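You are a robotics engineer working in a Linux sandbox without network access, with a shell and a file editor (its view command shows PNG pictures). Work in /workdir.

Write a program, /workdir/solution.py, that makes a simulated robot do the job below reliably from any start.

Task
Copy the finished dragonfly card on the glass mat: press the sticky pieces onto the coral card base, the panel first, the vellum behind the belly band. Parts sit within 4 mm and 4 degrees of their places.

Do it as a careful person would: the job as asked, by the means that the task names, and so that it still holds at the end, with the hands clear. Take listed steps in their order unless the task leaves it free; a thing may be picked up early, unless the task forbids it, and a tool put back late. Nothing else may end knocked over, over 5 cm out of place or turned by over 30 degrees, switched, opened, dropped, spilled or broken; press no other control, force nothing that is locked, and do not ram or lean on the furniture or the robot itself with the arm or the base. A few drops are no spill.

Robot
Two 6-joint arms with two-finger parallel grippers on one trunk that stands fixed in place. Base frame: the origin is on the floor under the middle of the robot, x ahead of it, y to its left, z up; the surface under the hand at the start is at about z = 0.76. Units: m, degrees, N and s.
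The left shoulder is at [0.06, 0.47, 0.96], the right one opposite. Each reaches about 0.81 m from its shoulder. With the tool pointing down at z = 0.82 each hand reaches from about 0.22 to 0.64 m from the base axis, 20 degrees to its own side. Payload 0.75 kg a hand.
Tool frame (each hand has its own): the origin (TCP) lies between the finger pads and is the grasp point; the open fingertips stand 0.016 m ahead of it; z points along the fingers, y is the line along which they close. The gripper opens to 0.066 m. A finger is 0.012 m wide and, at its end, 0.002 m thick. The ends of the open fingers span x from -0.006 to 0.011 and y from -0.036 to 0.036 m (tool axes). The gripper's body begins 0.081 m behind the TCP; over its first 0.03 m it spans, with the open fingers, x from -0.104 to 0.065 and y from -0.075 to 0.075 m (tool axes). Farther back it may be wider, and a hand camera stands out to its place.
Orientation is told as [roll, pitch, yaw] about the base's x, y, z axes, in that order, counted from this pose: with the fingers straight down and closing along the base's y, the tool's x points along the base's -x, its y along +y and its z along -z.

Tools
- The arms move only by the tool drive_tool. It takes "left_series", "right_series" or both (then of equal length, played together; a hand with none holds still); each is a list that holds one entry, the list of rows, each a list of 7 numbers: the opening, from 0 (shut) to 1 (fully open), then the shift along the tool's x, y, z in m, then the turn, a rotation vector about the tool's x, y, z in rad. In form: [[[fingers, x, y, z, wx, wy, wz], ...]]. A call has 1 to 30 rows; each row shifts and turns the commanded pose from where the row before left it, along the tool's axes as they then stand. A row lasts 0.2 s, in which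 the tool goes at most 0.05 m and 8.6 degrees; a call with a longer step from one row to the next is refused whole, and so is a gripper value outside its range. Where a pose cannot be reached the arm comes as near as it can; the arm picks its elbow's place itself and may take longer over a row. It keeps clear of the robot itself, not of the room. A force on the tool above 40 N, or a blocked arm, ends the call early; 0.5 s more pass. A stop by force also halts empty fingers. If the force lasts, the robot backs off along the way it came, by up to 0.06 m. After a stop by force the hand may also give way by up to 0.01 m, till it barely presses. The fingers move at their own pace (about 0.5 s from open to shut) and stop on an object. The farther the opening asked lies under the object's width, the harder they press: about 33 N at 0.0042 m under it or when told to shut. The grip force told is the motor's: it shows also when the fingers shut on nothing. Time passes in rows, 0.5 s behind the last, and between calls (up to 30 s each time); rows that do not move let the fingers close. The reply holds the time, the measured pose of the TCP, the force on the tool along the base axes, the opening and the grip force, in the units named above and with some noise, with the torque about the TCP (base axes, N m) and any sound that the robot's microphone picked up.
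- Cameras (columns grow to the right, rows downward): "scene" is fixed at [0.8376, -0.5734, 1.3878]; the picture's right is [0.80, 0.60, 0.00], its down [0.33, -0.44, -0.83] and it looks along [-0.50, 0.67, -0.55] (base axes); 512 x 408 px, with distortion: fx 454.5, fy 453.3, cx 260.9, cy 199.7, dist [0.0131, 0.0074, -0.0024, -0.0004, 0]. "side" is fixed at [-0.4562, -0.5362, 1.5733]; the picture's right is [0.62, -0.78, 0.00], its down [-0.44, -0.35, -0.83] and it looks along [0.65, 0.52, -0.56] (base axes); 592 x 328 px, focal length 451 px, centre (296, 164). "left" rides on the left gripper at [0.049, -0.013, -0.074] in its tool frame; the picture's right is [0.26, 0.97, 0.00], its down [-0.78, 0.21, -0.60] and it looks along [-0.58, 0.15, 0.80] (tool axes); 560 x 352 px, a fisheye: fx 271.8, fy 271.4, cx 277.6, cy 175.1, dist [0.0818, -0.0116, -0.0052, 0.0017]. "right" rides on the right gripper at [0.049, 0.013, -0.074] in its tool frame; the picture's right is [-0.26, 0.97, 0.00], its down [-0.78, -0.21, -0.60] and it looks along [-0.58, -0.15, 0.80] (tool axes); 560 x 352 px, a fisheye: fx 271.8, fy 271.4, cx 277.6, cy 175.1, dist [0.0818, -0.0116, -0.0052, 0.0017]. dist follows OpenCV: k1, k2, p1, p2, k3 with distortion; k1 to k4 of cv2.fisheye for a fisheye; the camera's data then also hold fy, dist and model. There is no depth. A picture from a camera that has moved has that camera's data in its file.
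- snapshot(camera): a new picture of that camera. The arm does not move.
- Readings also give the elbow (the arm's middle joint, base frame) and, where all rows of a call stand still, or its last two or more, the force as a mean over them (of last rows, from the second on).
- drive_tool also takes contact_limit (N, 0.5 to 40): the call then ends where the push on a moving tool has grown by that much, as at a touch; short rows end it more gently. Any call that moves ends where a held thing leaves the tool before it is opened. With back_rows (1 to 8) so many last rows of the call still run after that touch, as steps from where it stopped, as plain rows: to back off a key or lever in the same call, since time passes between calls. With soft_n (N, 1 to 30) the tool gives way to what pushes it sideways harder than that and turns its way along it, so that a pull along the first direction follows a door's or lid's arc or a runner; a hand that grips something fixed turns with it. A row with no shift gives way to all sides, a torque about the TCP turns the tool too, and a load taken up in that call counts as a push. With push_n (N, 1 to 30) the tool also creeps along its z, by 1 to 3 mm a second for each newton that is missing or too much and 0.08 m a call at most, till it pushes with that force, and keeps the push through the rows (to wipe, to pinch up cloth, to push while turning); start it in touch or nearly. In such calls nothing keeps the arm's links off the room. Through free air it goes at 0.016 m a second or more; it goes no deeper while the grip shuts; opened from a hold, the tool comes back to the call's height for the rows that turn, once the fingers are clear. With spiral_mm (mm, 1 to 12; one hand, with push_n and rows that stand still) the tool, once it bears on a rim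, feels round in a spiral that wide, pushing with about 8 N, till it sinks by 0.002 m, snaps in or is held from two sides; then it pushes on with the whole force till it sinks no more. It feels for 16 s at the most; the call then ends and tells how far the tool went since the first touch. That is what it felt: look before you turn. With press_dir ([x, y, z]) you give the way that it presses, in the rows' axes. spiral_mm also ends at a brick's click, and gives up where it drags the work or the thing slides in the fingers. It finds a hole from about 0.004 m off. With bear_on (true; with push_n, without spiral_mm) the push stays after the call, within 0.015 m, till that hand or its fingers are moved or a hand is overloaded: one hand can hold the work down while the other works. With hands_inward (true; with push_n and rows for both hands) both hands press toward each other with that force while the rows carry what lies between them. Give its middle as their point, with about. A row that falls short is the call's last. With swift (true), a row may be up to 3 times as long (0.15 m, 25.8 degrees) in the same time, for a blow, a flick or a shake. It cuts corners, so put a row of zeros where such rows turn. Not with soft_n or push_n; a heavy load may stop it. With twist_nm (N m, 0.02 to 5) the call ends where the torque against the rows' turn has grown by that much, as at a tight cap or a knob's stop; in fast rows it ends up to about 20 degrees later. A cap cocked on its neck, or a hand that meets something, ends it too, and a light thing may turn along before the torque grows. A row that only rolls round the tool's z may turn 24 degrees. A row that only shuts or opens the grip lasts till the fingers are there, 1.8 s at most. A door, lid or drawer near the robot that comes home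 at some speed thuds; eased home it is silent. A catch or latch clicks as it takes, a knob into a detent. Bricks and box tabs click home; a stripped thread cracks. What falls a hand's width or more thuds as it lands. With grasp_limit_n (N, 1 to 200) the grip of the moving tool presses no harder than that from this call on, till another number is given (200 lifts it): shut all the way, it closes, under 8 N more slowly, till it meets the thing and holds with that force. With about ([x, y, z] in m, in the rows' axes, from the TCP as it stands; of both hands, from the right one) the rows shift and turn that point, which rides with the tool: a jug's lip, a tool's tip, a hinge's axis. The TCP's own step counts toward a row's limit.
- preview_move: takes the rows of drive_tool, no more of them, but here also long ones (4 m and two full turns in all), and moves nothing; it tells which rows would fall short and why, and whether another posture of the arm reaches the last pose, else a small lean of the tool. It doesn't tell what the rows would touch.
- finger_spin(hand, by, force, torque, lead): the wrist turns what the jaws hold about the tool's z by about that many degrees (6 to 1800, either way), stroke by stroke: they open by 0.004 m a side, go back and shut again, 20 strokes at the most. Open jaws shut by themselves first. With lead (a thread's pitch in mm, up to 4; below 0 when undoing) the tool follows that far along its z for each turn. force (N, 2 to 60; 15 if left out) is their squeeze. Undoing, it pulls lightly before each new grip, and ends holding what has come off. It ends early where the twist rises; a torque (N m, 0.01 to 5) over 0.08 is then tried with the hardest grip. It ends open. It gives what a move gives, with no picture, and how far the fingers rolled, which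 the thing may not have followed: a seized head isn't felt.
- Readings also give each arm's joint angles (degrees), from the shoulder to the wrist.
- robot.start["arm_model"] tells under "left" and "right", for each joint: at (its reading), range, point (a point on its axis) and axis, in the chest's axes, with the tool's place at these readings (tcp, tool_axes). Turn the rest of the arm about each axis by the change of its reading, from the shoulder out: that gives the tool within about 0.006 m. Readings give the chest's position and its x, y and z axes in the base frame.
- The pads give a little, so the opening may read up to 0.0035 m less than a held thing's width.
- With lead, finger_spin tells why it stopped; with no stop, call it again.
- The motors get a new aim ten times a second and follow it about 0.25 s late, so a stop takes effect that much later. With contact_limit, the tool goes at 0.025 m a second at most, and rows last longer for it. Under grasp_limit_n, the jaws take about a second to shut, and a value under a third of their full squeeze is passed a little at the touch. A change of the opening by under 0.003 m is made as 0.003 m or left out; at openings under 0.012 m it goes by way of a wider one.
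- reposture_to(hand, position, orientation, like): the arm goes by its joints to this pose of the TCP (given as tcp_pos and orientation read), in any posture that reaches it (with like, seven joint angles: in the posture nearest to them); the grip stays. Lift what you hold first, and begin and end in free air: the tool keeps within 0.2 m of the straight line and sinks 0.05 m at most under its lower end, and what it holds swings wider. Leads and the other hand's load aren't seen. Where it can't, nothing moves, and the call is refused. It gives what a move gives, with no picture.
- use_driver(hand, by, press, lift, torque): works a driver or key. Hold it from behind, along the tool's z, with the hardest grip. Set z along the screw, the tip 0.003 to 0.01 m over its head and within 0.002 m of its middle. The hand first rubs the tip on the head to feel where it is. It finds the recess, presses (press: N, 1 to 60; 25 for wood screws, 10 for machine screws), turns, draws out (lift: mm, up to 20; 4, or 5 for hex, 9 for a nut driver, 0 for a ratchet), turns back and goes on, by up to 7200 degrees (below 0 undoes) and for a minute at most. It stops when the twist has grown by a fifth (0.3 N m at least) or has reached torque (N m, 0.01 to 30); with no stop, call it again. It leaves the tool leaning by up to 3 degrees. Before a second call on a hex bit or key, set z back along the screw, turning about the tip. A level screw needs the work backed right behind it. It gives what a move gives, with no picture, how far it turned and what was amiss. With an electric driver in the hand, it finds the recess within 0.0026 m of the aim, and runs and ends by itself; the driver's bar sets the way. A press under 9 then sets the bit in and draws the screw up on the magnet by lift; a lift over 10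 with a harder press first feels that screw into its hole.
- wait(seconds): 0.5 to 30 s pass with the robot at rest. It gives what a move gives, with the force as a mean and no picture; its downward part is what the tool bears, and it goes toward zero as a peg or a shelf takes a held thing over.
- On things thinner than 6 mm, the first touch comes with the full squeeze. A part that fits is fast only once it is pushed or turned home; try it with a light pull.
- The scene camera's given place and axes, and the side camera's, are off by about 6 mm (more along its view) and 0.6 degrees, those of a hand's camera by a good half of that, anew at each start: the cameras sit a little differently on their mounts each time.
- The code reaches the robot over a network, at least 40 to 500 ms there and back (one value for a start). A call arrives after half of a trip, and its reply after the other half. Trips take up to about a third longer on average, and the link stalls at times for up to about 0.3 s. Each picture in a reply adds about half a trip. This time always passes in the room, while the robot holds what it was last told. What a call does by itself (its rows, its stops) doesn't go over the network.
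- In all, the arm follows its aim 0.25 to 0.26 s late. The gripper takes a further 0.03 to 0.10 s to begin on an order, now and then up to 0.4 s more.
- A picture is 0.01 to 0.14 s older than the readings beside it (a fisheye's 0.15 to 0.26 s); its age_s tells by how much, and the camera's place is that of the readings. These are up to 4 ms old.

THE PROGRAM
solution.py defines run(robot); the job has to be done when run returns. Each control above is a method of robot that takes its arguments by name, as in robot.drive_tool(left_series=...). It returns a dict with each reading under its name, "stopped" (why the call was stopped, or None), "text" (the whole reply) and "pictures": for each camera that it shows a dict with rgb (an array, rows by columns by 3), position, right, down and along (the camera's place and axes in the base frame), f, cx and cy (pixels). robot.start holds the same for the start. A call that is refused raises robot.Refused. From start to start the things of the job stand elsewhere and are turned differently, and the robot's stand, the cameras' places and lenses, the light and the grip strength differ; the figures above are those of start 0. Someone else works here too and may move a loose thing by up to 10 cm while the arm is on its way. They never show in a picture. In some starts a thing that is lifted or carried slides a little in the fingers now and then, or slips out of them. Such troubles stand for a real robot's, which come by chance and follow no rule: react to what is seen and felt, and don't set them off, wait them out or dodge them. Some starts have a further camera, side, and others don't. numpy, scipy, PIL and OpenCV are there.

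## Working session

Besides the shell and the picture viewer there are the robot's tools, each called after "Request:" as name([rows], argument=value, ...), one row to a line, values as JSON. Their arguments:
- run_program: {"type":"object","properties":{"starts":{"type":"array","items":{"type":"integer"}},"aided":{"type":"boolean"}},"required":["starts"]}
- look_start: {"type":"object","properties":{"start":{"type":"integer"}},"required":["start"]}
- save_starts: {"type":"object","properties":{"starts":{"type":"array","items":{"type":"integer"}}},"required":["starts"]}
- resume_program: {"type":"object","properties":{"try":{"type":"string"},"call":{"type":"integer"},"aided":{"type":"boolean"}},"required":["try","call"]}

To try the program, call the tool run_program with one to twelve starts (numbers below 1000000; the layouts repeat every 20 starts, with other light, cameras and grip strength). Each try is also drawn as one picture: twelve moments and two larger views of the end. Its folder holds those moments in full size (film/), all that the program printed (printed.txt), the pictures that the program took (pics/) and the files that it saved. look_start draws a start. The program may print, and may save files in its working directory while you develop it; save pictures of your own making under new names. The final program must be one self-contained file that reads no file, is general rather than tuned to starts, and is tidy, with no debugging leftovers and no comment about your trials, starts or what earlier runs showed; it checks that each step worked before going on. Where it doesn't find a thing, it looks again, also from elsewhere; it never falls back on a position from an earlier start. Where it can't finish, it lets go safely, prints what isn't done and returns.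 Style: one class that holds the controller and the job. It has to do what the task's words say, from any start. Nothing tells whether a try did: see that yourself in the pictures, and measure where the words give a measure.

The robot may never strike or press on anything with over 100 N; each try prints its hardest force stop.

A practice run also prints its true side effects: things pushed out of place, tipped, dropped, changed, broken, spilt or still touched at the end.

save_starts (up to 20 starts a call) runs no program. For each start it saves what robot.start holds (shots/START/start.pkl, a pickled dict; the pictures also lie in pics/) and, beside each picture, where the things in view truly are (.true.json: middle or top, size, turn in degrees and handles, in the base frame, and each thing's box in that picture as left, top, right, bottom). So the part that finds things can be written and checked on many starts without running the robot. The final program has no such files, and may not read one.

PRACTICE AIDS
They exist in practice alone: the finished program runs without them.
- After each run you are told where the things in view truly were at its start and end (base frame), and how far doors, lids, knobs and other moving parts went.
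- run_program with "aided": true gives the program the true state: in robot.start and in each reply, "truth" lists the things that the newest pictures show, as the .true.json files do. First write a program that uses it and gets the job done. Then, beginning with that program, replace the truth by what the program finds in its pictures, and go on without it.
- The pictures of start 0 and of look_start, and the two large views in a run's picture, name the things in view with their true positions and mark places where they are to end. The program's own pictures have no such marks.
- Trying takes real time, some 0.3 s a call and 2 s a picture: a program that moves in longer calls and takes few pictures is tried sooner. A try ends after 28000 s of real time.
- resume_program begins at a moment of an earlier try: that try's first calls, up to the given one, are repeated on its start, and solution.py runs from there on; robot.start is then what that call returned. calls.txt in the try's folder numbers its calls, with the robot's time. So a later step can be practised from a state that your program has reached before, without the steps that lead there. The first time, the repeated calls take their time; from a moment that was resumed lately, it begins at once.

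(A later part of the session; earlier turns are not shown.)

```bash
cd /workdir && wc -l job.py spy.py drop.py && sed -n 1,400p job.py
```

```text
 1074 job.py
  107 spy.py
   37 drop.py
 1218 total
"""Assemble the dragonfly card: the panel goes on with the left hand, the toppers with the right.

The joints read some degrees off and stick, so the hand cameras lead: each picture is fitted to the known
outlines, and one Kalman filter tracks the joints' offsets, the cameras' mounts and the poses of all things.
A thing's frame lies in the middle of its top face, x to the robot's right and y away from it.
A hand's frame has the tool's axes and lies at the corner of the fingertips that leads when the hand leans.
"""
from contextlib import contextmanager, suppress
from itertools import product
from types import SimpleNamespace

import cv2
import numpy as np
from numpy.linalg import inv, norm
from scipy.optimize import lsq_linear
from scipy.spatial.transform import Rotation

MM, DEG = 0.001, np.pi / 180
HANDS = ('left', 'right')
JOINTS = [0, 1, 3, 4, 5, 6]
SHOULDER = np.eye(6)[1]
EASY_RANGE = np.radians([(-100, 100), (-60, 67), (30, 165), (-170, 170), (15, 120), (-172, 172)])
MISS_WEIGHT = np.array([100, 100, 100, 1, 1, 5])
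STIFFNESS = np.array([43, 130, 227, 10, 37, 10])
TIP = np.array([-1.7, 0, 15.6]) * MM
PAD_MIDDLE = 5.1 * MM
FULL_OPENING = 66 * MM
HOUSING = np.array([(-102, -75, -97), (-102, 75, -97)]) * MM

TABLE, BOARD_TOP, CARD_TOP, POST_TOP, PANEL_TOP = 0.760, 0.766, 0.778, 0.7818, 0.800
CROSSING, LOOKOUT, PARKED = 0.806, 0.960, 0.990
PANEL_WIDTH, PANEL_THICKNESS, PANEL_OVERHANG = 123 * MM, 2 * MM, 12 * MM
PANEL_TILT = 32 * DEG
PRESS_FORCE, GRIP_FORCE, HOLD_FORCE = 8, 5, 10
TRIES, TIGHTEST, LOOSEST, TOLERANCE = 10, 2.5, 3.6, 4

# Outlines of the die-cuts in tenths of a millimetre, counter-clockwise round their middles.
BUTTERFLY = """-44,124 -70,103 -84,74 -78,46 -54,12 -59,8 -92,11 -109,2 -120,-15 -126,-37 -110,-58 -86,-68
    -70,-67 -46,-52 -40,-53 -34,-63 -36,-85 -32,-101 -13,-119 12,-124 34,-109 42,-90 41,-68 24,-40 32,-36
    74,-44 100,-36 118,-16 126,6 126,25 112,44 80,60 64,60 22,41 18,47 22,78 10,100 -18,120"""
SMALL_DRAGONFLY = """193,136 180,141 142,140 106,123 65,91 29,50 21,49 4,64 -16,60 -22,50 -20,33 -25,26
    -100,32 -143,22 -168,9 -192,-18 -194,-35 -179,-47 -149,-55 -125,-55 -84,-46 -81,-53 -99,-83 -103,-123
    -95,-139 -80,-141 -50,-128 -30,-110 -6,-62 -3,-34 5,-28 12,-34 40,-96 51,-133 60,-141 74,-141 82,-133
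    82,-121 70,-105 35,-29 35,-13 44,-13 84,-37 126,-46 181,-38 192,-31 194,-22 173,1 146,14 99,21 38,11
    32,25 41,31 109,46 149,68 187,109"""
LARGE_DRAGONFLY = """-249,256 -255,228 -253,209 -238,166 -216,130 -252,115 -263,99 -256,88 -238,76 -221,72
    -217,64 -275,43 -293,27 -293,15 -281,2 -250,-15 -212,-25 -176,-27 -173,-34 -180,-49 -172,-57 -150,-59
    -126,-54 -80,-24 -70,-27 -136,-212 -154,-233 -156,-247 -148,-261 -128,-267 -111,-257 -108,-227 -44,-62
    -38,-57 -30,-62 -27,-81 -17,-100 14,-123 34,-120 42,-104 41,-85 48,-81 98,-118 151,-137 173,-138
    211,-128 213,-117 205,-86 209,-82 241,-83 248,-77 243,-63 211,-28 273,-3 293,19 283,47 265,67 231,89
    170,105 87,96 10,71 5,79 23,90 32,105 25,132 11,141 -3,142 -19,135 -30,120 -38,119 -82,198 -126,241
    -153,256 -187,266 -223,267"""

PEARLS = [(-2.4, -12.7), (23.9, -5.1), (-53.3, 2.2), (-9.2, 23.4), (52, 30.7), (17, 31.9), (-47.8, 52), (-1.1, 76.1)]
PALE_PINK = (-0.4, 1, 0)

# The parts in the order of work, in mm and degrees. colour: the mix of red, green and blue that is higher
# inside the outline than outside; place: the top's middle on the model card; spots: where to press; seat: the
# post on the topper board; grip: x, y and turn; width and depth: of that grip; droop: how far it hangs down.
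PARTS = {
    'panel': dict(outline=(123, 173), colour=(1, -1, 0), thickness=2, place=(0, 0, 2),
                  spots=[(0, 0), (0, 60), (0, -60)]),
    'vellum': dict(outline=(123, 27), colour=PALE_PINK, thickness=0.4, place=(0, -44, 2.5),
                   spots=[(0, 0), (-25, 0), (-50, 0), (25, 0), (50, 0)],
                   seat=(0, -75), grip=(26, 0, 0), width=27, depth=8.5, droop=55),
    'band': dict(outline=(123, 27), colour=(0.1, -1, 0.6), thickness=0.7, place=(0, -44, 3.2),
                 spots=[(0, 0), (-40, 0), (40, 0)], seat=(0, -20), grip=(0, 0, 0), width=26.5, depth=3),
    'large dragonfly': dict(outline=LARGE_DRAGONFLY, colour=PALE_PINK, thickness=4, place=(-28.5, -28.2, 6.8),
                            spots=[(-3, 5)], seat=(-52, 56), grip=(-4, -4.8, -23.5), width=46.5, depth=4.5,
                            overlaps=['band']),
    'label': dict(outline=(55, 13.5), colour=(-0.75, 0.5, 0.5), thickness=2.5, place=(34.2, 48.7, 4.5),
                  spots=[(0, 0)], seat=(55, 35), grip=(0, 0, 0), width=13, depth=3),
    'small dragonfly': dict(outline=SMALL_DRAGONFLY, colour=PALE_PINK, thickness=4, place=(32, 11.9, 6),
                            spots=[(3, -1)], seat=(52, 84), grip=(2.9, -3.3, 22.5), width=22.5, depth=4),
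    'butterfly': dict(outline=BUTTERFLY, colour=PALE_PINK, thickness=4, place=(-30.6, 57.1, 6),
                      spots=[(0, 1)], seat=(98, -50), grip=(-0.3, -0.6, -32), width=18.5, depth=4),
}
BASES = {
    'card': dict(outline=(133, 181), colour=(1, -0.5, 0)),
    'board': dict(outline=(240, 200), colour=(0, 0, -1)),
}

# A finger's silhouette as its camera sees it, in mm (the hand's frame, y counted outward from the pad).
FINGER_EDGES = [((9.85, 2.43, -1.09), (17.24, 17.99, -37.46)),
                ((5.54, 0, -0.1), (0.51, 0, -0.5)),
                ((-0.14, -0.05, -1.04), (-14.8, 4.02, -41.55))]
FINGER_MIDDLE = (4.7, 8, -17.6)
FINGER_SHADOW = [(10.2, 2, 0.3), (10.2, 0, 0.3), (0, 0, -0.1), (-14.8, 4, -41.6), (-29.3, 8, -81.6), (-58.3, 8, -115.6),
                 (-58.3, 90, -115.6), (23.7, 90, -50.6), (23.7, 27, -45.6), (17.2, 18, -37.6)]


def frame(axes, origin):
    return np.vstack([np.column_stack([axes, origin]), [0, 0, 0, 1]])


def rotation(vector):
    return cv2.Rodrigues(np.array(vector, float))[0]


def shift(x=0.0, y=0.0, z=0.0):
    return frame(np.eye(3), [x, y, z])


def turn(x=0.0, y=0.0, z=0.0):
    return frame(rotation([x, y, z]), [0, 0, 0])


def step_of(pose):
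    """A pose as shift and rotation vector."""
    return np.r_[pose[:3, 3], Rotation.from_matrix(pose[:3, :3]).as_rotvec()]


def pose_of(step):
    return frame(rotation(step[3:]), step[:3])


def gap(start, goal):
    """The shift and the turn, along the base's axes, from one pose to another."""
    return np.r_[goal[:3, 3] - start[:3, 3], step_of(goal @ inv(start))[3:]]


def carry(pose, points):
    return points @ pose[:3, :3].T + pose[:3, 3]


def unit(vectors):
    return vectors / (norm(vectors, axis=-1, keepdims=True) + 1e-12)


def level(x, y, z):
    """The frame of a thing that lies square to the robot."""
    return shift(x, y, z) @ turn(z=-90 * DEG)


def levelled(pose):
    return shift(*pose[:3, 3]) @ turn(z=np.arctan2(pose[1, 0], pose[0, 0]))


def leaning(hand, angle=30 * DEG):
    """A hand in the frame of what it touches: the fingers close along y and the wrist leans to its own side."""
    return turn(z=np.pi * (hand == 'left')) @ turn(y=np.pi + angle)


def spread(slide, lift, tilt, spin):
    """The doubt about a flat thing's pose, from millimetres and degrees."""
    return np.array([slide * MM, slide * MM, lift * MM, tilt * DEG, tilt * DEG, spin * DEG])


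def eased(count):
    parts = np.linspace(0, 1, count + 1)[1:]
    return parts ** 2 * (3 - 2 * parts)


class CardMaker:
    """A step that goes wrong raises InterruptedError and is tried afresh; a RuntimeError ends the job."""

    def __init__(self, robot):
        self.robot = robot
        self.now = robot.start
        self.arms = {hand: self.make_arm(hand) for hand in HANDS}
        self.things = {}
        self.slots = {}
        self.doubt = np.zeros((0, 0))
        for hand in HANDS:
            self.add_unknown((hand, 'joints'), np.array([1, 1, 1, 3, 3, 3]) * DEG)
            self.add_unknown((hand, 'camera'), np.repeat([4 * MM, 0.4 * DEG], 3))
        for name, facts in {**BASES, **PARTS}.items():
            self.add_thing(name, **facts)
        self.add_unknown('fingers', np.zeros(6))
        self.allowance = np.eye(4)

    # ---------------------------------------------------------------- kinematics

    def make_arm(self, hand):
        model = self.now['arm_model'][hand]
        chest = np.array(self.now['chest position'])
        picture = self.now['pictures'][hand]
        camera_axes = Rotation.from_matrix(np.transpose([picture['right'], picture['down'], picture['along']]))
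        tool_axes = Rotation.from_matrix(np.transpose(model['tool_axes']))
        return SimpleNamespace(
            at=np.radians(model['at'])[JOINTS], limits=np.radians(model['range'])[JOINTS],
            points=np.array(model['point'])[JOINTS] + chest, axes=unit(np.array(model['axis'])[JOINTS]),
            tip=frame(tool_axes.as_matrix(), model['tcp'] + chest) @ shift(*TIP),
            mount=inv(self.reading(hand)) @ frame(camera_axes.as_matrix(), picture['position']), aligned=False,
            offsets=np.zeros(6), aim=self.reading(hand), grip=1.0,
            slack=np.radians([[0, -0.95, -0.55, 0, 0, 0], [0.15, 1.05, 0.33, 0, 0, 0]]).T,
            slack_doubt=np.array([np.diag([0.5, width]) ** 2 for width in (0.1, 0.4, 0.15, 0, 0, 0)]) * DEG ** 2)

    def reading(self, hand):
        axes = Rotation.from_euler('xyz', self.now[hand + '_orientation'], degrees=True).as_matrix() * [-1, 1, -1]
        return frame(axes, self.now[hand + '_tcp_pos']) @ shift(*TIP)

    def forward(self, hand, angles):
        """The hand's pose at these joint angles, and its Jacobian."""
        arm = self.arms[hand]
        pose, points, axes = np.eye(4), [], []
        for point, axis, angle in zip(arm.points, arm.axes, angles - arm.at):
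            points.append(carry(pose, point))
            axes.append(pose[:3, :3] @ axis)
            swing = rotation(axis * angle)
            pose = pose @ frame(swing, point - swing @ point)
        pose = pose @ arm.tip
        return pose, np.hstack([np.cross(axes, pose[:3, 3] - points), axes]).T

    def angles(self, hand):
        """The joint readings, sharpened by the finer reading of the tool's pose."""
        angles = np.radians(self.now[hand + '_joint angles'])[JOINTS]
        pose, jacobian = self.forward(hand, angles)
        weight = np.repeat([7.0, 1.2], 3)
        system = np.vstack([jacobian * weight[:, None], np.eye(6)])
        target = np.r_[gap(pose, self.reading(hand)) * weight, np.zeros(6)]
        return angles + np.linalg.lstsq(system, target, rcond=None)[0]

    def stance(self, hand, angles=None):
        """The hand's true pose and Jacobian at these readings or the present ones, as far as pictures have shown."""
        return self.forward(hand, (self.angles(hand) if angles is None else angles) + self.arms[hand].offsets)

    def inverse(self, hand, goal, angles=None):
        """The readings that bring the hand nearest to a pose; at the end of a joint's range it tilts."""
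        angles = np.clip(self.angles(hand) if angles is None else angles, *EASY_RANGE.T)
        for _ in range(40):
            pose, jacobian = self.stance(hand, angles)
            bounds = np.clip(EASY_RANGE.T - angles, -0.2, 0.2)
            change = lsq_linear(jacobian * MISS_WEIGHT[:, None], gap(pose, goal) * MISS_WEIGHT, bounds, 'bvls').x
            angles = angles + change
            if np.abs(change).max() < 1e-4:
                break
        return angles

    def posture_for(self, hand, goal):
        """The same from the present readings, unless the wrist gets nearer when it is unwound first."""
        present = self.angles(hand)
        unwound = np.r_[present[:3], 0, 50 * DEG, present[3] + present[5]]
        postures = [self.inverse(hand, goal, seed) for seed in (present, unwound)]
        kept, fresh = (norm(gap(self.stance(hand, angles)[0], goal) * MISS_WEIGHT) for angles in postures)
        return postures[int(fresh < kept - 3 * DEG)]

    def nearest(self, hand, goal):
        return self.stance(hand, self.posture_for(hand, goal))[0]

    # ---------------------------------------------------------------- motion

    def command(self, hand, aims, **options):
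        arm, rows = self.arms[hand], []
        for aim in aims:
            step = step_of(shift(*TIP) @ inv(arm.aim) @ aim @ shift(*-TIP))
            count = int(max(1, np.ceil(norm(step[:3]) / 0.048), np.ceil(norm(step[3:]) / 0.145)))
            step /= count
            rows += [[arm.grip, *rotation(step[3:] * i).T @ step[:3], *step[3:]] for i in range(count)]
            arm.aim = aim
        for first in range(0, len(rows), 30):
            series = [np.array(rows[first:first + 30]).tolist()]
            self.now = self.robot.drive_tool(**{hand + '_series': series}, **options)
            if self.now['stopped']:
                arm.aim = self.forward(hand, self.aim_for(hand, self.angles(hand), 0))[0]
                arm.slack_doubt[:, 0, 0] += (0.5 * DEG) ** 2
                raise InterruptedError(self.now['stopped'])

    def load_on(self, hand, angles):
        """The shoulder's sag and friction grow with the arm's reach."""
        reach = norm(self.forward(hand, angles)[1][:2, 0])
        return 1 + SHOULDER * (reach - 0.55) / 0.7

    def aim_for(self, hand, angles, way):
        """A joint rests short of its aim by a sag, and by its friction in the way that it went."""
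        arm = self.arms[hand]
        aim = angles + (arm.slack[:, 0] + way * arm.slack[:, 1]) * self.load_on(hand, angles)
        return np.clip(aim, arm.limits[:, 0] + DEG, arm.limits[:, 1] - DEG)

    def follow(self, hand, path, free=True):
        """Lead the joints through a list of readings. In free air they are left relaxed, so that they don't creep."""
        start = mark = self.angles(hand)
        aims, way, run = [], np.zeros(6), np.zeros(6)
        for angles in path:
            moves = np.abs(angles - mark) > 0.03 * DEG
            turned = moves & (np.sign(angles - mark) != way)
            way = np.where(turned, np.sign(angles - mark), way)
            run = np.where(turned, 0, run) + moves * np.abs(angles - mark)
            mark = np.where(moves, angles, mark)
            aims.append(self.aim_for(hand, angles, way))
        aims += [aims[-1]] * 2
        rest = [self.aim_for(hand, path[-1], 0)] * free
        self.command(hand, [self.forward(hand, aim)[0] for aim in aims + rest])
        if free:
            self.learn_slack(hand, aims[-1], self.angles(hand) - start, way, run)

    def learn_slack(self, hand, aimed, moved, way, run):
        arm, angles = self.arms[hand], self.angles(hand)
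        drift = 0.04 * DEG + 0.015 * norm(moved[1:3]) + 0.004 * norm(moved)
        for joint, seen in enumerate((aimed - angles) / self.load_on(hand, angles)):
            sticky = arm.slack[joint, 1] > 0
            row = np.array([1, way[joint]])
            doubt = arm.slack_doubt[joint] + np.diag([1, 0.1 * sticky]) * drift ** 2
            if sticky and run[joint] > 0 and moved[joint] * way[joint] < 0.03 * DEG and abs(moved[joint]) < 0.2 * DEG:
                arm.slack[joint] += np.array([way[joint], 0.5]) * np.clip(run[joint], 0.1 * DEG, 0.2 * DEG) / 2
            elif run[joint] > 0 or not sticky:
                limit = 0.15 * DEG + 0.5 * abs(moved[joint]) if sticky else 2 * DEG
                gain = doubt @ row / (row @ doubt @ row + ((0.08 if sticky else 0.25) * DEG) ** 2)
                arm.slack[joint] += gain * np.clip(seen - row @ arm.slack[joint], -limit, limit)
                doubt = doubt - np.outer(gain, row @ doubt)
            arm.slack[joint, 1] = np.clip(arm.slack[joint, 1], 0.02 * DEG * sticky, 2.5 * DEG)
            arm.slack_doubt[joint] = doubt

    def glide(self, hand, end, pace=30 * MM):
        """Turn each joint evenly, so that the hand goes by about pace a row."""
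        start = self.angles(hand)
        count = int(np.abs(end - start).max() * 0.55 / pace) + 2
        self.follow(hand, start + np.outer(eased(count), end - start))

    def trace(self, hand, poses):
        path = [self.angles(hand)]
        for pose in poses:
            path.append(self.inverse(hand, pose, path[-1]))
        self.follow(hand, path[1:])

    def line(self, hand, goal, pace=15 * MM):
        """Go straight, turning as even turns of the joints would; a long way arches where the housing hangs low."""
        start, end = self.angles(hand), self.posture_for(hand, goal)
        first, last = self.stance(hand)[0], self.stance(hand, end)[0]
        if norm(gap(last, goal)[:3]) > 10 * MM:
            raise InterruptedError(f'the {hand} hand cannot reach there')
        way, path = gap(first, last)[:3], []
        room = max(0, norm(way) - 0.08)
        for part in eased(int(max(norm(way), np.abs(end - start).max() * 0.15) / pace) + 2):
            angles = start + (end - start) * part
            pose = frame(self.stance(hand, angles)[0][:3, :3], first[:3, 3] + way * part)
            arch = np.clip(POST_TOP + 12 * MM - carry(pose, HOUSING)[:, 2].min(), 0, room * part * (1 - part))
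            path.append(self.inverse(hand, shift(z=arch) @ pose, angles))
        self.follow(hand, path)

    def cross(self, hand, goal, pace=20 * MM):
        """Go to a pose by a way that clears all that lies on the table."""
        start = self.stance(hand)[0]
        if start[2, 3] < CROSSING - 3 * MM:
            self.rise(hand, CROSSING - start[2, 3])
        self.line(hand, shift(z=max(0, CROSSING - goal[2, 3])) @ goal, pace)
        if goal[2, 3] < CROSSING - 3 * MM:
            self.line(hand, goal, 6 * MM)

    def settle(self, hand, goal, within=1 * MM):
        goal = self.nearest(hand, goal)
        for _ in range(6):
            miss = gap(self.stance(hand)[0], goal)
            if norm(miss[:3]) < within and norm(miss[3:]) < DEG:
                return
            self.line(hand, goal, 4 * MM)

    def rise(self, hand, height, pace=4 * MM):
        self.glide(hand, self.angles(hand) + SHOULDER * height / self.stance(hand)[1][2, 1], pace)

    def alight(self, hand, goal):
        """Come down on a pose: the other joints are trimmed first, and the shoulder alone does the last bit."""
        stalls = 0
        for step in range(10):
            angles, end = self.angles(hand), self.inverse(hand, goal)
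            end[3:] = np.where(np.abs(end - angles)[3:] < 0.7 * DEG, angles[3:], end[3:])
            pose, jacobian = self.stance(hand, end)
            end[:3] += np.linalg.solve(jacobian[:3, :3], gap(pose, goal)[:3])
            height = (angles - end)[1] * jacobian[2, 1]
            astray = np.abs(end - angles) * np.maximum(norm(jacobian[:3], axis=0), 0.1) > 0.6 * MM
            clearance = gap(goal, self.stance(hand)[0])[2]
            astray &= (SHOULDER == 0) & (step < 5) & (clearance > 2 * MM)
            if height < 0.5 * MM and not astray.any() or stalls == 2:
                return
            left = min(clearance, 5 * MM) if astray.any() else 0.35 * height * (height > 2 * MM)
            end = np.where(astray | (SHOULDER == 1), end + SHOULDER * left / jacobian[2, 1], angles)
            self.glide(hand, end, 3 * MM)
            stalls += left == 0 and (self.angles(hand) - angles)[1] < 0.03 * DEG

    def bear_down(self, hand, force):
        """Bend each joint's spring by its share of a downward force at the fingertips; gives the way back."""
        angles, jacobian = self.angles(hand), self.stance(hand)[1]
        bend = -force * jacobian[2] / STIFFNESS - SHOULDER * 2 * MM / jacobian[2, 1]
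        self.follow(hand, angles + np.outer([0.1, 0.3, 0.6, 1], bend), free=False)
        return angles + np.outer([1, 0.6, 0.3, 0], bend)

    @contextmanager
    def bearing_down(self, hand, force):
        way_back = self.bear_down(hand, force)
        yield
        self.follow(hand, way_back, free=False)
        self.rise(hand, 12 * MM)

    def set_grip(self, hand, opening, force=200):
        arm = self.arms[hand]
        arm.grip = float(np.clip(opening / FULL_OPENING, 0, 1))
        self.command(hand, [arm.aim], grasp_limit_n=force)
        return self.now[hand + '_gripper_width']

    def open_wide(self, hand):
        if self.arms[hand].grip < 1:
            self.set_grip(hand, FULL_OPENING)

    def reposture(self, hand, goal):
        """Go to a pose by the robot's own move, after which its commanded pose is known exactly."""
        tool = goal @ shift(*-TIP)
        orientation = Rotation.from_matrix(tool[:3, :3] * [-1, 1, -1]).as_euler('xyz', degrees=True)
        like = np.insert(np.degrees(self.inverse(hand, goal)), 2, 0)
        self.now = self.robot.reposture_to(hand=hand, position=tool[:3, 3].tolist(),
                                           orientation=orientation.tolist(), like=like.tolist())
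```

```bash
cd /workdir && sed -n 400,760p job.py
```

```text
                                           orientation=orientation.tolist(), like=like.tolist())
        self.arms[hand].aim = goal

    # ---------------------------------------------------------------- what is known of hands and things

    def add_unknown(self, name, doubt):
        self.slots[name] = slice(len(self.doubt), len(self.doubt) + 6)
        self.doubt = np.pad(self.doubt, (0, 6))
        self.loosen(name, doubt)

    def loosen(self, name, doubt):
        slot = self.slots[name]
        self.doubt[slot, slot] += np.diag(np.square(doubt))

    def add_thing(self, name, outline, colour, thickness=0, place=(0, 0, 0), spots=(), seat=(0, 0), grip=(0, 0, 0),
                  width=0, depth=0, droop=0, overlaps=()):
        if isinstance(outline, str):
            corners = np.array([pair.split(',') for pair in outline.split()], float) * MM / 10
        else:
            corners = np.array([(1, 1), (-1, 1), (-1, -1), (1, -1)]) * outline * MM / 2
        ring = np.vstack([corners, corners[:1]])
        along = np.r_[0, np.cumsum(norm(np.diff(ring, axis=0), axis=1))]
        marks = np.linspace(0, along[-1], 150, endpoint=False) + along[-1] / 300
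        before, points, after = (np.column_stack([np.interp(marks + lead, along, ring[:, 0]),
                                                  np.interp(marks + lead, along, ring[:, 1]), 0 * marks])
                                 for lead in (-0.6 * MM, 0, 0.6 * MM))
        smooth = norm(after - before, axis=1) > 1.1 * MM
        tangents = unit(after - before)[smooth]
        self.things[name] = SimpleNamespace(
            name=name, corners=corners, colour=np.float32(colour), points=points[smooth], tangents=tangents,
            normals=np.cross(tangents, [0, 0, 1]), sides=tangents[:, :2] ** 2,
            thickness=thickness * MM, place=shift(*np.array(place) * MM),
            spots=[shift(x * MM, y * MM) for x, y in spots],
            seat=shift(seat[0] * MM, seat[1] * MM, POST_TOP - BOARD_TOP + thickness * MM),
            grip=shift(grip[0] * MM, grip[1] * MM) @ turn(z=grip[2] * DEG), width=width * MM, depth=depth * MM,
            droop=droop * MM, overlaps=overlaps, reach=6 if width else 13, pose=np.eye(4), holder=None, taken_at=None,
            astray=False)
        self.add_unknown(name, np.zeros(6))

    def put(self, name, pose, doubt, holder=None):
        """Start afresh on a thing's pose, which counts from its holder's hand or from the base."""
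        slot = self.slots[name]
        self.doubt[slot, :] = self.doubt[:, slot] = 0
        self.loosen(name, doubt)
        self.things[name].pose, self.things[name].holder = pose, holder

    def where(self, name):
        thing = self.things[name]
        return self.stance(thing.holder)[0] @ thing.pose if thing.holder else thing.pose

    def place_of(self, name):
        return self.where('card') @ self.things[name].place

    def laid_flat(self, name):
        """A part's pose, made level and brought to the height of its place."""
        pose = levelled(self.where(name))
        return shift(z=self.place_of(name)[2, 3] - pose[2, 3]) @ pose

    def over_card(self, name):
        return np.all(np.abs(inv(self.where('card')) @ self.where(name))[:2, 3] < self.things['card'].corners[0] + 12 * MM)

    def in_place(self, name, within):
        """Whether a part lies within so many millimetres and degrees of its place."""
        miss = step_of(inv(self.place_of(name)) @ self.where(name))
        return norm(miss[:2]) < within * MM and abs(miss[5]) < within * DEG

    def correct(self, change):
        for hand, arm in self.arms.items():
            arm.offsets = arm.offsets + change[self.slots[hand, 'joints']]
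            arm.mount = arm.mount @ pose_of(change[self.slots[hand, 'camera']])
        for name, thing in self.things.items():
            thing.pose = thing.pose @ pose_of(change[self.slots[name]])

    # ---------------------------------------------------------------- seeing

    def snap(self, hand):
        return self.make_view(hand, self.robot.snapshot(camera=hand)['pictures'][hand])

    def make_view(self, hand, picture):
        """A picture with the arms' readings, a mask of what the fingers leave clear, and its shadows lifted."""
        view = SimpleNamespace(hand=hand, lens=picture, rgb=picture['rgb'].astype(np.float32),
                               angles={h: self.angles(h) for h in HANDS}, opening=self.now[hand + '_gripper_width'])
        hidden = np.zeros(view.rgb.shape[:2], np.uint8)
        corners = np.array(FINGER_SHADOW) * MM + [0, view.opening / 2, 0]
        ring = np.linspace(corners, np.roll(corners, -1, axis=0), 8, axis=1).reshape(-1, 3)
        for side in ([1, 1, 1], [1, -1, 1]):
            pixels = self.project(view, carry(inv(self.arms[hand].mount), ring * side))
            cv2.fillPoly(hidden, [np.int32(pixels + 0.5)], 1)
        view.clear = np.float32(1 - cv2.dilate(hidden, np.ones((5, 5))))
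        light, share = (cv2.GaussianBlur(image, (0, 0), 8) for image in (view.rgb.max(axis=2) * view.clear, view.clear))
        view.even = view.rgb * (150 / (light / (share + 1e-3) + 12))[..., None]
        self.loosen((hand, 'joints'), np.array([0.03, 0.03, 0.03, 0.1, 0.1, 0.1]) * DEG)
        return view

    def without(self, view, *names):
        """The same view, with what these things cover left out."""
        clear = view.clear.copy()
        for thing in (self.things[name] for name in names):
            pixels = self.project(view, carry(inv(self.camera(view)) @ self.seen_at(view, thing), thing.points))
            cv2.fillPoly(clear, [np.int32(pixels + 0.5)], 0)
            cv2.polylines(clear, [np.int32(pixels + 0.5)], True, 0, 3)
        return SimpleNamespace(**{**vars(view), 'clear': clear})

    def camera(self, view):
        return self.stance(view.hand, view.angles[view.hand])[0] @ self.arms[view.hand].mount

    def seen_at(self, view, thing):
        return self.stance(thing.holder, view.angles[thing.holder])[0] @ thing.pose if thing.holder else thing.pose

    @staticmethod
    def project(view, points):
        """Pixels of points that are given in the fisheye camera's frame."""
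        lens = view.lens
        radius = norm(points[..., :2], axis=-1) + 1e-12
        angle = np.minimum(np.arctan2(radius, points[..., 2]), 1.3)
        scale = angle * np.polyval([*lens['dist'][::-1], 1], angle ** 2) / radius
        return points[..., :2] * scale[..., None] * [lens['f'], lens['fy']] + [lens['cx'], lens['cy']]

    @staticmethod
    def sample(image, pixels):
        pixels = pixels.astype(np.float32)
        return cv2.remap(image, pixels[..., 0], pixels[..., 1], cv2.INTER_LINEAR)

    def find_edges(self, view, thing, reach):
        """Across each point of the outline, the steepest fall in the thing's colour within reach."""
        pose = inv(self.camera(view)) @ self.seen_at(view, thing)
        pixels, ahead, outward = (self.project(view, carry(pose, thing.points + 1e-4 * lead))
                                  for lead in (0, thing.tangents, thing.normals))
        ahead = unit(ahead - pixels)
        across = ahead[:, ::-1] * [-1, 1]
        across *= np.sign(np.sum(across * (outward - pixels), axis=1, keepdims=True))
        offsets = np.arange(-reach - 1.5, reach + 1.6, 0.5)
        probes = pixels[:, None] + offsets[:, None] * across[:, None]
        image = view.even @ thing.colour
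        profile = sum(self.sample(image, probes + side * ahead[:, None]) for side in (-1, 0, 1)) / 3
        free = self.sample(view.clear, probes) > 0.99
        if thing.holder and thing.droop:
            free[thing.points[:, 0] < 0] = False
        fall = np.where(free[:, :-4] & free[:, 4:], profile[:, :-4] - profile[:, 4:], np.nan)
        offsets = offsets[2:-2]
        best = np.nan_to_num(fall * np.exp(-0.5 * (offsets / (reach + 1)) ** 2))[:, 1:-1].argmax(axis=1) + 1
        before, peak, after = (fall[np.arange(len(best)), best + i] for i in (-1, 0, 1))
        bulge = 2 * peak - before - after
        found = (peak > 4) & (bulge > 1e-3) & (np.abs(before - after) < 2 * bulge)
        if found.any():
            found &= peak > 0.25 * np.median(peak[found])
        miss = offsets[best][found] + 0.25 * (after - before)[found] / bulge[found]
        return SimpleNamespace(thing=thing, points=thing.points, sides=thing.sides, found=found, miss=miss,
                               across=across[found], pixels=pixels[found] + miss[:, None] * across[found],
                               in_view=np.isfinite(fall[:, len(offsets) // 2]))

    def find_pearls(self, view, thing, reach):
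        """The brightest speck within reach of each pearl on the panel; it counts as ten points of an edge each way."""
        points = np.pad(np.array(PEARLS) * MM, ((0, 0), (0, 1)))
        expected = self.project(view, carry(inv(self.camera(view)) @ self.seen_at(view, thing), points))
        green = cv2.GaussianBlur(view.even[..., 1], (0, 0), 1)
        ring = cv2.circle(np.zeros((13, 13), np.uint8), (6, 6), 6, 1)
        specks = green * view.clear * (green - cv2.dilate(green, ring) > 6)
        steps = np.arange(-reach, reach + 0.1, 0.2)
        probes = np.float32(expected[:, None] + np.dstack(np.meshgrid(steps, steps)).reshape(-1, 2))
        light = cv2.remap(green, probes, None, cv2.INTER_CUBIC) * (self.sample(specks, probes) > 0)
        pixels = probes[np.arange(len(points)), light.argmax(axis=1)]
        which, across = np.repeat(np.arange(len(points)), 20), np.tile(np.eye(2), (10 * len(points), 1))
        found = (light.max(axis=1) > 0)[which]
        return SimpleNamespace(thing=thing, points=points[which], sides=across, found=found,
                               miss=norm(pixels - expected, axis=1)[which][found], across=across[found],
                               pixels=pixels[which][found], in_view=self.sample(view.clear, expected[None])[0, which] > 0.99)

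    def edge_equations(self, view, edges):
        """How far the found edges lie from the expected ones, and how that hangs on each unknown."""
        camera, pose = self.camera(view), self.seen_at(view, edges.thing)
        points = carry(pose, edges.points[edges.found])
        miss, *nudged = (np.sum((edges.pixels - self.project(view, carry(inv(camera), points + nudge)))
                                * edges.across, axis=1) for nudge in np.vstack([np.zeros(3), 1e-5 * np.eye(3)]))
        slope = (miss - np.array(nudged)).T / 1e-5

        def about(origin, axes):
            return np.hstack([slope @ axes, np.cross(points - origin[:3, 3], slope) @ axes])

        rows = np.zeros((len(points), len(self.doubt)))
        rows[:, self.slots[edges.thing.name]] += about(pose, pose[:3, :3])
        rows[:, self.slots[view.hand, 'camera']] -= about(camera, camera[:3, :3])
        for hand, sign in ((view.hand, -1), (edges.thing.holder, 1)):
            if hand:
                tool, jacobian = self.stance(hand, view.angles[hand])
                rows[:, self.slots[hand, 'joints']] += sign * about(tool, np.eye(3)) @ jacobian
        return rows, miss

    @staticmethod
    def support(edges, whole):
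        """The share of the visible outline that the picture bears out, along the worse of the thing's two axes.

        Unless the whole pose is asked for, an axis whose edges are out of sight is left out.
        """
        hits = np.zeros(len(edges.points))
        hits[edges.found] = np.abs(edges.miss) < 0.9
        seen, least = edges.in_view @ edges.sides, np.maximum(0.2 * edges.sides.sum(axis=0), 6)
        shares = hits @ edges.sides / np.maximum(seen, least)
        return shares[whole | (seen >= least)].min(initial=shares.max())

    def fit(self, view, thing, reach=6, share=0.55, whole=False):
        """Fit hands and things to one outline (an iterated Kalman step); undone if the outline isn't there."""
        # The right camera sees the panel over the card, against which its edges hardly show.
        find = self.find_pearls if (view.hand, thing.name) == ('right', 'panel') else self.find_edges
        arms = [(arm, arm.offsets, arm.mount) for arm in self.arms.values()]
        poses = [(other, other.pose) for other in self.things.values()]
        total = np.zeros(len(self.doubt))
        for span in [r for r in (20, 13, 9, 6, 4, 3, 2, 2) if r <= reach]:
            edges = find(view, thing, span)
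            for _ in range(3):
                rows, miss = self.edge_equations(view, edges)
                pull = self.doubt @ (rows.T / (1 + (miss / (0.3 * span)) ** 2) / 0.8 ** 2)
                system = np.eye(len(total)) + pull @ rows
                change = np.linalg.solve(system, pull @ (miss + rows @ total)) - total
                self.correct(change)
                total += change
        if self.support(find(view, thing, 2), whole) >= share:
            self.doubt = np.linalg.solve(system, self.doubt)
            self.doubt = (self.doubt + self.doubt.T) / 2
            return True
        for arm, offsets, mount in arms:
            arm.offsets, arm.mount = offsets, mount
        for other, pose in poses:
            other.pose = pose
        return False

    def search(self, view, thing, plane, span, swing):
        """Slide and turn the outline over a plane; the three poses at which the picture's edges suit it best."""
        radius = norm(thing.corners, axis=1).max()
        grain = np.clip(radius / 45, 0.6 * MM, 2 * MM)
        size = int(radius / grain) + 2
        xs, ys = (np.arange(-n, n + 1) * grain for n in (np.array(span) / grain).astype(int) + size)
        grid = carry(plane, np.stack([*np.meshgrid(xs, ys), np.zeros((len(ys), len(xs)))], axis=-1))
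        pixels = self.project(view, carry(inv(self.camera(view)), grid))
        # The card is told from the panel, which is much like it, by the teal platform round it.
        image = np.minimum(view.even @ [1, -0.85, 0], 0) if thing.name == 'card' else view.even @ thing.colour
        image = cv2.GaussianBlur(self.sample(np.float32(image), pixels), (0, 0), 1.2)
        clear = np.uint8(self.sample(view.clear, pixels) > 0.99)
        slope = np.dstack(np.gradient(image)[::-1]) * cv2.erode(clear, np.ones((5, 5)))[..., None]
        slope /= norm(slope, axis=2, keepdims=True) + 3
        yaws, scores = np.linspace(-swing, swing, 2 * int(swing * radius / grain / 2.5) + 3), []
        for yaw in yaws:
            cells = np.round(carry(turn(z=yaw), thing.points) / grain).astype(int) + size
            stencil = np.zeros((2 * size + 1, 2 * size + 1, 2), np.float32)
            np.add.at(stencil, (cells[:, 1], cells[:, 0]), -carry(turn(z=yaw), thing.normals)[:, :2] / len(cells))
            scores.append(cv2.matchTemplate(np.float32(slope), stencil, cv2.TM_CCORR))
        turns, scores, poses = yaws[np.argmax(scores, axis=0)], np.max(scores, axis=0), []
        for _ in range(3):
            column, row = cv2.minMaxLoc(scores)[3]
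            poses.append(plane @ shift(xs[column + size], ys[row + size]) @ turn(z=turns[row, column]))
            cv2.circle(scores, (column, row), 10, -1, cv2.FILLED)
        return poses

    def discover(self, view, name, planes, span, swing, doubt):
        """Search planes for a thing and fit it, a clear match before a fair one; if none fits, all stays as it was."""
        thing = self.things[name]
        known = thing.pose, self.doubt.copy()
        poses = [pose for rank in zip(*(self.search(view, thing, plane, span, swing) for plane in planes)) for pose in rank]
        for share, pose in product((0.85, self.fair_share(thing)), poses):
            self.put(name, inv(self.stance(thing.holder)[0]) @ pose if thing.holder else pose, doubt, thing.holder)
            if self.fit(view, thing, thing.reach, share, whole=not thing.holder):
                return True
        thing.pose, self.doubt = known
        return False

    @staticmethod
    def fair_share(thing):
        """Less is asked of a held thing's outline, which the fingers hide and shade."""
        return 0.45 if thing.holder else 0.65

    def align_camera(self, view):
        """Find how the hand's camera sits by the outline of the hand's own fingers before something bright."""
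        arm, points, tangents, normals = self.arms[view.hand], [], [], []
        for side in ([1, 1, 1], [1, -1, 1]):
            for start, end in np.array(FINGER_EDGES) * MM:
                line = np.linspace(start, end, int(norm(end - start) / (2.2 * MM)) + 4)
                points.append((line + [0, view.opening / 2, 0]) * side)
                tangents.append(np.tile(unit(end - start), (len(line), 1)) * side)
                normals.append(unit(line - np.array(FINGER_MIDDLE) * MM) * side)
        fingers = SimpleNamespace(name='fingers', colour=np.float32([-1, 0, 0]), points=np.vstack(points),
                                  tangents=np.vstack(tangents), normals=np.vstack(normals),
                                  pose=np.eye(4), holder=view.hand, droop=0)
        fingers.sides = np.repeat(np.eye(2), len(fingers.points) // 2, axis=0)
        bare = SimpleNamespace(**{**vars(view), 'even': view.rgb, 'clear': np.ones_like(view.clear)})
        image = cv2.GaussianBlur(np.log(view.rgb.max(axis=2) + 10), (0, 0), 1.5)
        steps = np.arange(-10, 10.1, 1) * MM
        shifts = np.stack(np.meshgrid(steps, steps, steps[::2]), axis=-1).reshape(-1, 1, 3)
        inside, outside = (self.sample(image, self.project(view, carry(inv(arm.mount), fingers.points + lead) - shifts))
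                           for lead in (-1.5 * MM * fingers.normals, 1.5 * MM * fingers.normals))
        mount, arm.mount = arm.mount, arm.mount @ shift(*shifts[np.tanh(2 * (outside - inside)).sum(axis=1).argmax(), 0])
        arm.aligned = self.fit(bare, fingers, 9, 0.55, whole=True)
        if not arm.aligned:
            arm.mount = mount
        return arm.aligned

    # ---------------------------------------------------------------- finding things

    def held(self):
        return [name for name, thing in self.things.items() if thing.holder]

    def lookouts(self, hand, y):
        """Views from above, beginning at this place across the table, each with the spot that it looks at."""
        side = 1 if hand == 'left' else -1
        for x, aside in ((0.39, 0), (0.39, 0.1), (0.39, -0.1), (0.45, 0.03), (0.33, -0.03), (0.39, 0.2), (0.39, -0.2)):
            spot = x, side * np.clip(side * y + aside, -0.12, 0.5)
            self.cross(hand, level(spot[0], spot[1] + side * 0.03, LOOKOUT) @ leaning(hand))
            yield self.without(self.snap(hand), *self.held()), spot

    def survey(self, hand, name, y, height, *apart):
        """Find one of the big flat things anew."""
        for view, spot in self.lookouts(hand, y):
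            if self.discover(self.without(view, *apart), name, [level(*spot, height)], (0.18, 0.12), 35 * DEG,
                             spread(10, 0.1, 0.05, 3)):
                if self.arms[hand].aligned:
                    return
                self.cross(hand, shift(z=45 * MM) @ self.where(name) @ leaning(hand))
                if self.align_camera(self.snap(hand)):
                    return self.survey(hand, name, self.where(name)[1, 3], height, *apart)
        raise RuntimeError(f'the {name} is not to be seen')

    def find_card(self):
        self.survey('right', 'card', self.where('card')[1, 3], CARD_TOP)

    def find_board(self):
        self.survey('right', 'board', self.where('card')[1, 3] - 0.24, BOARD_TOP)

    def see_card(self, view, reach=6):
        """The card has a little play on its platform, so it is fitted anew in each view of it."""
        self.loosen('card', spread(0.7, 0, 0, 0.2))
        return self.fit(self.without(view, *self.held()), self.things['card'], reach)

    def see(self, view, name):
        """Fit a part that lies where it is expected, or near by."""
        thing = self.things[name]
        view = self.without(view, *thing.overlaps)
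        span, swing, tilt = {'right': (0.01, 10, 0.5), 'left': (0.045, 20, 2), None: (0.03, 40, 2)}[thing.holder]
        self.loosen(name, spread(1.5, 0.3, 0.2, 1.5))
        return (self.fit(view, thing, thing.reach, self.fair_share(thing), whole=not thing.holder)
                or self.discover(view, name, [self.where(name)], (span, span), swing * DEG, spread(2, 0.7 * tilt, tilt, 3)))

    def look_at(self, name):
        """Look at a topper from close by, and at the card too if it lies there."""
        thing = self.things[name]
        self.cross('right', shift(z=35 * MM) @ levelled(thing.pose) @ turn(z=step_of(thing.grip)[5] / 2) @ leaning('right'))
        self.open_wide('right')
        view = self.snap('right')
        if self.over_card(name) and not self.see_card(view):
            on_card = inv(self.where('card')) @ thing.pose
            self.find_card()
            self.put(name, self.where('card') @ on_card, spread(2, 1, 1, 2))
            raise InterruptedError('the card was not where it had been')
        return self.see(view, name)

    def look_at_seat(self, name):
        self.put(name, self.where('board') @ self.things[name].seat, spread(1.5, 0.3, 0.1, 1.5))
        return self.look_at(name)

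    def find_topper(self, name):
        """Look where it was left, then on its post wherever the board now stands, then all over the table."""
        thing = self.things[name]
        if thing.taken_at is None:
```

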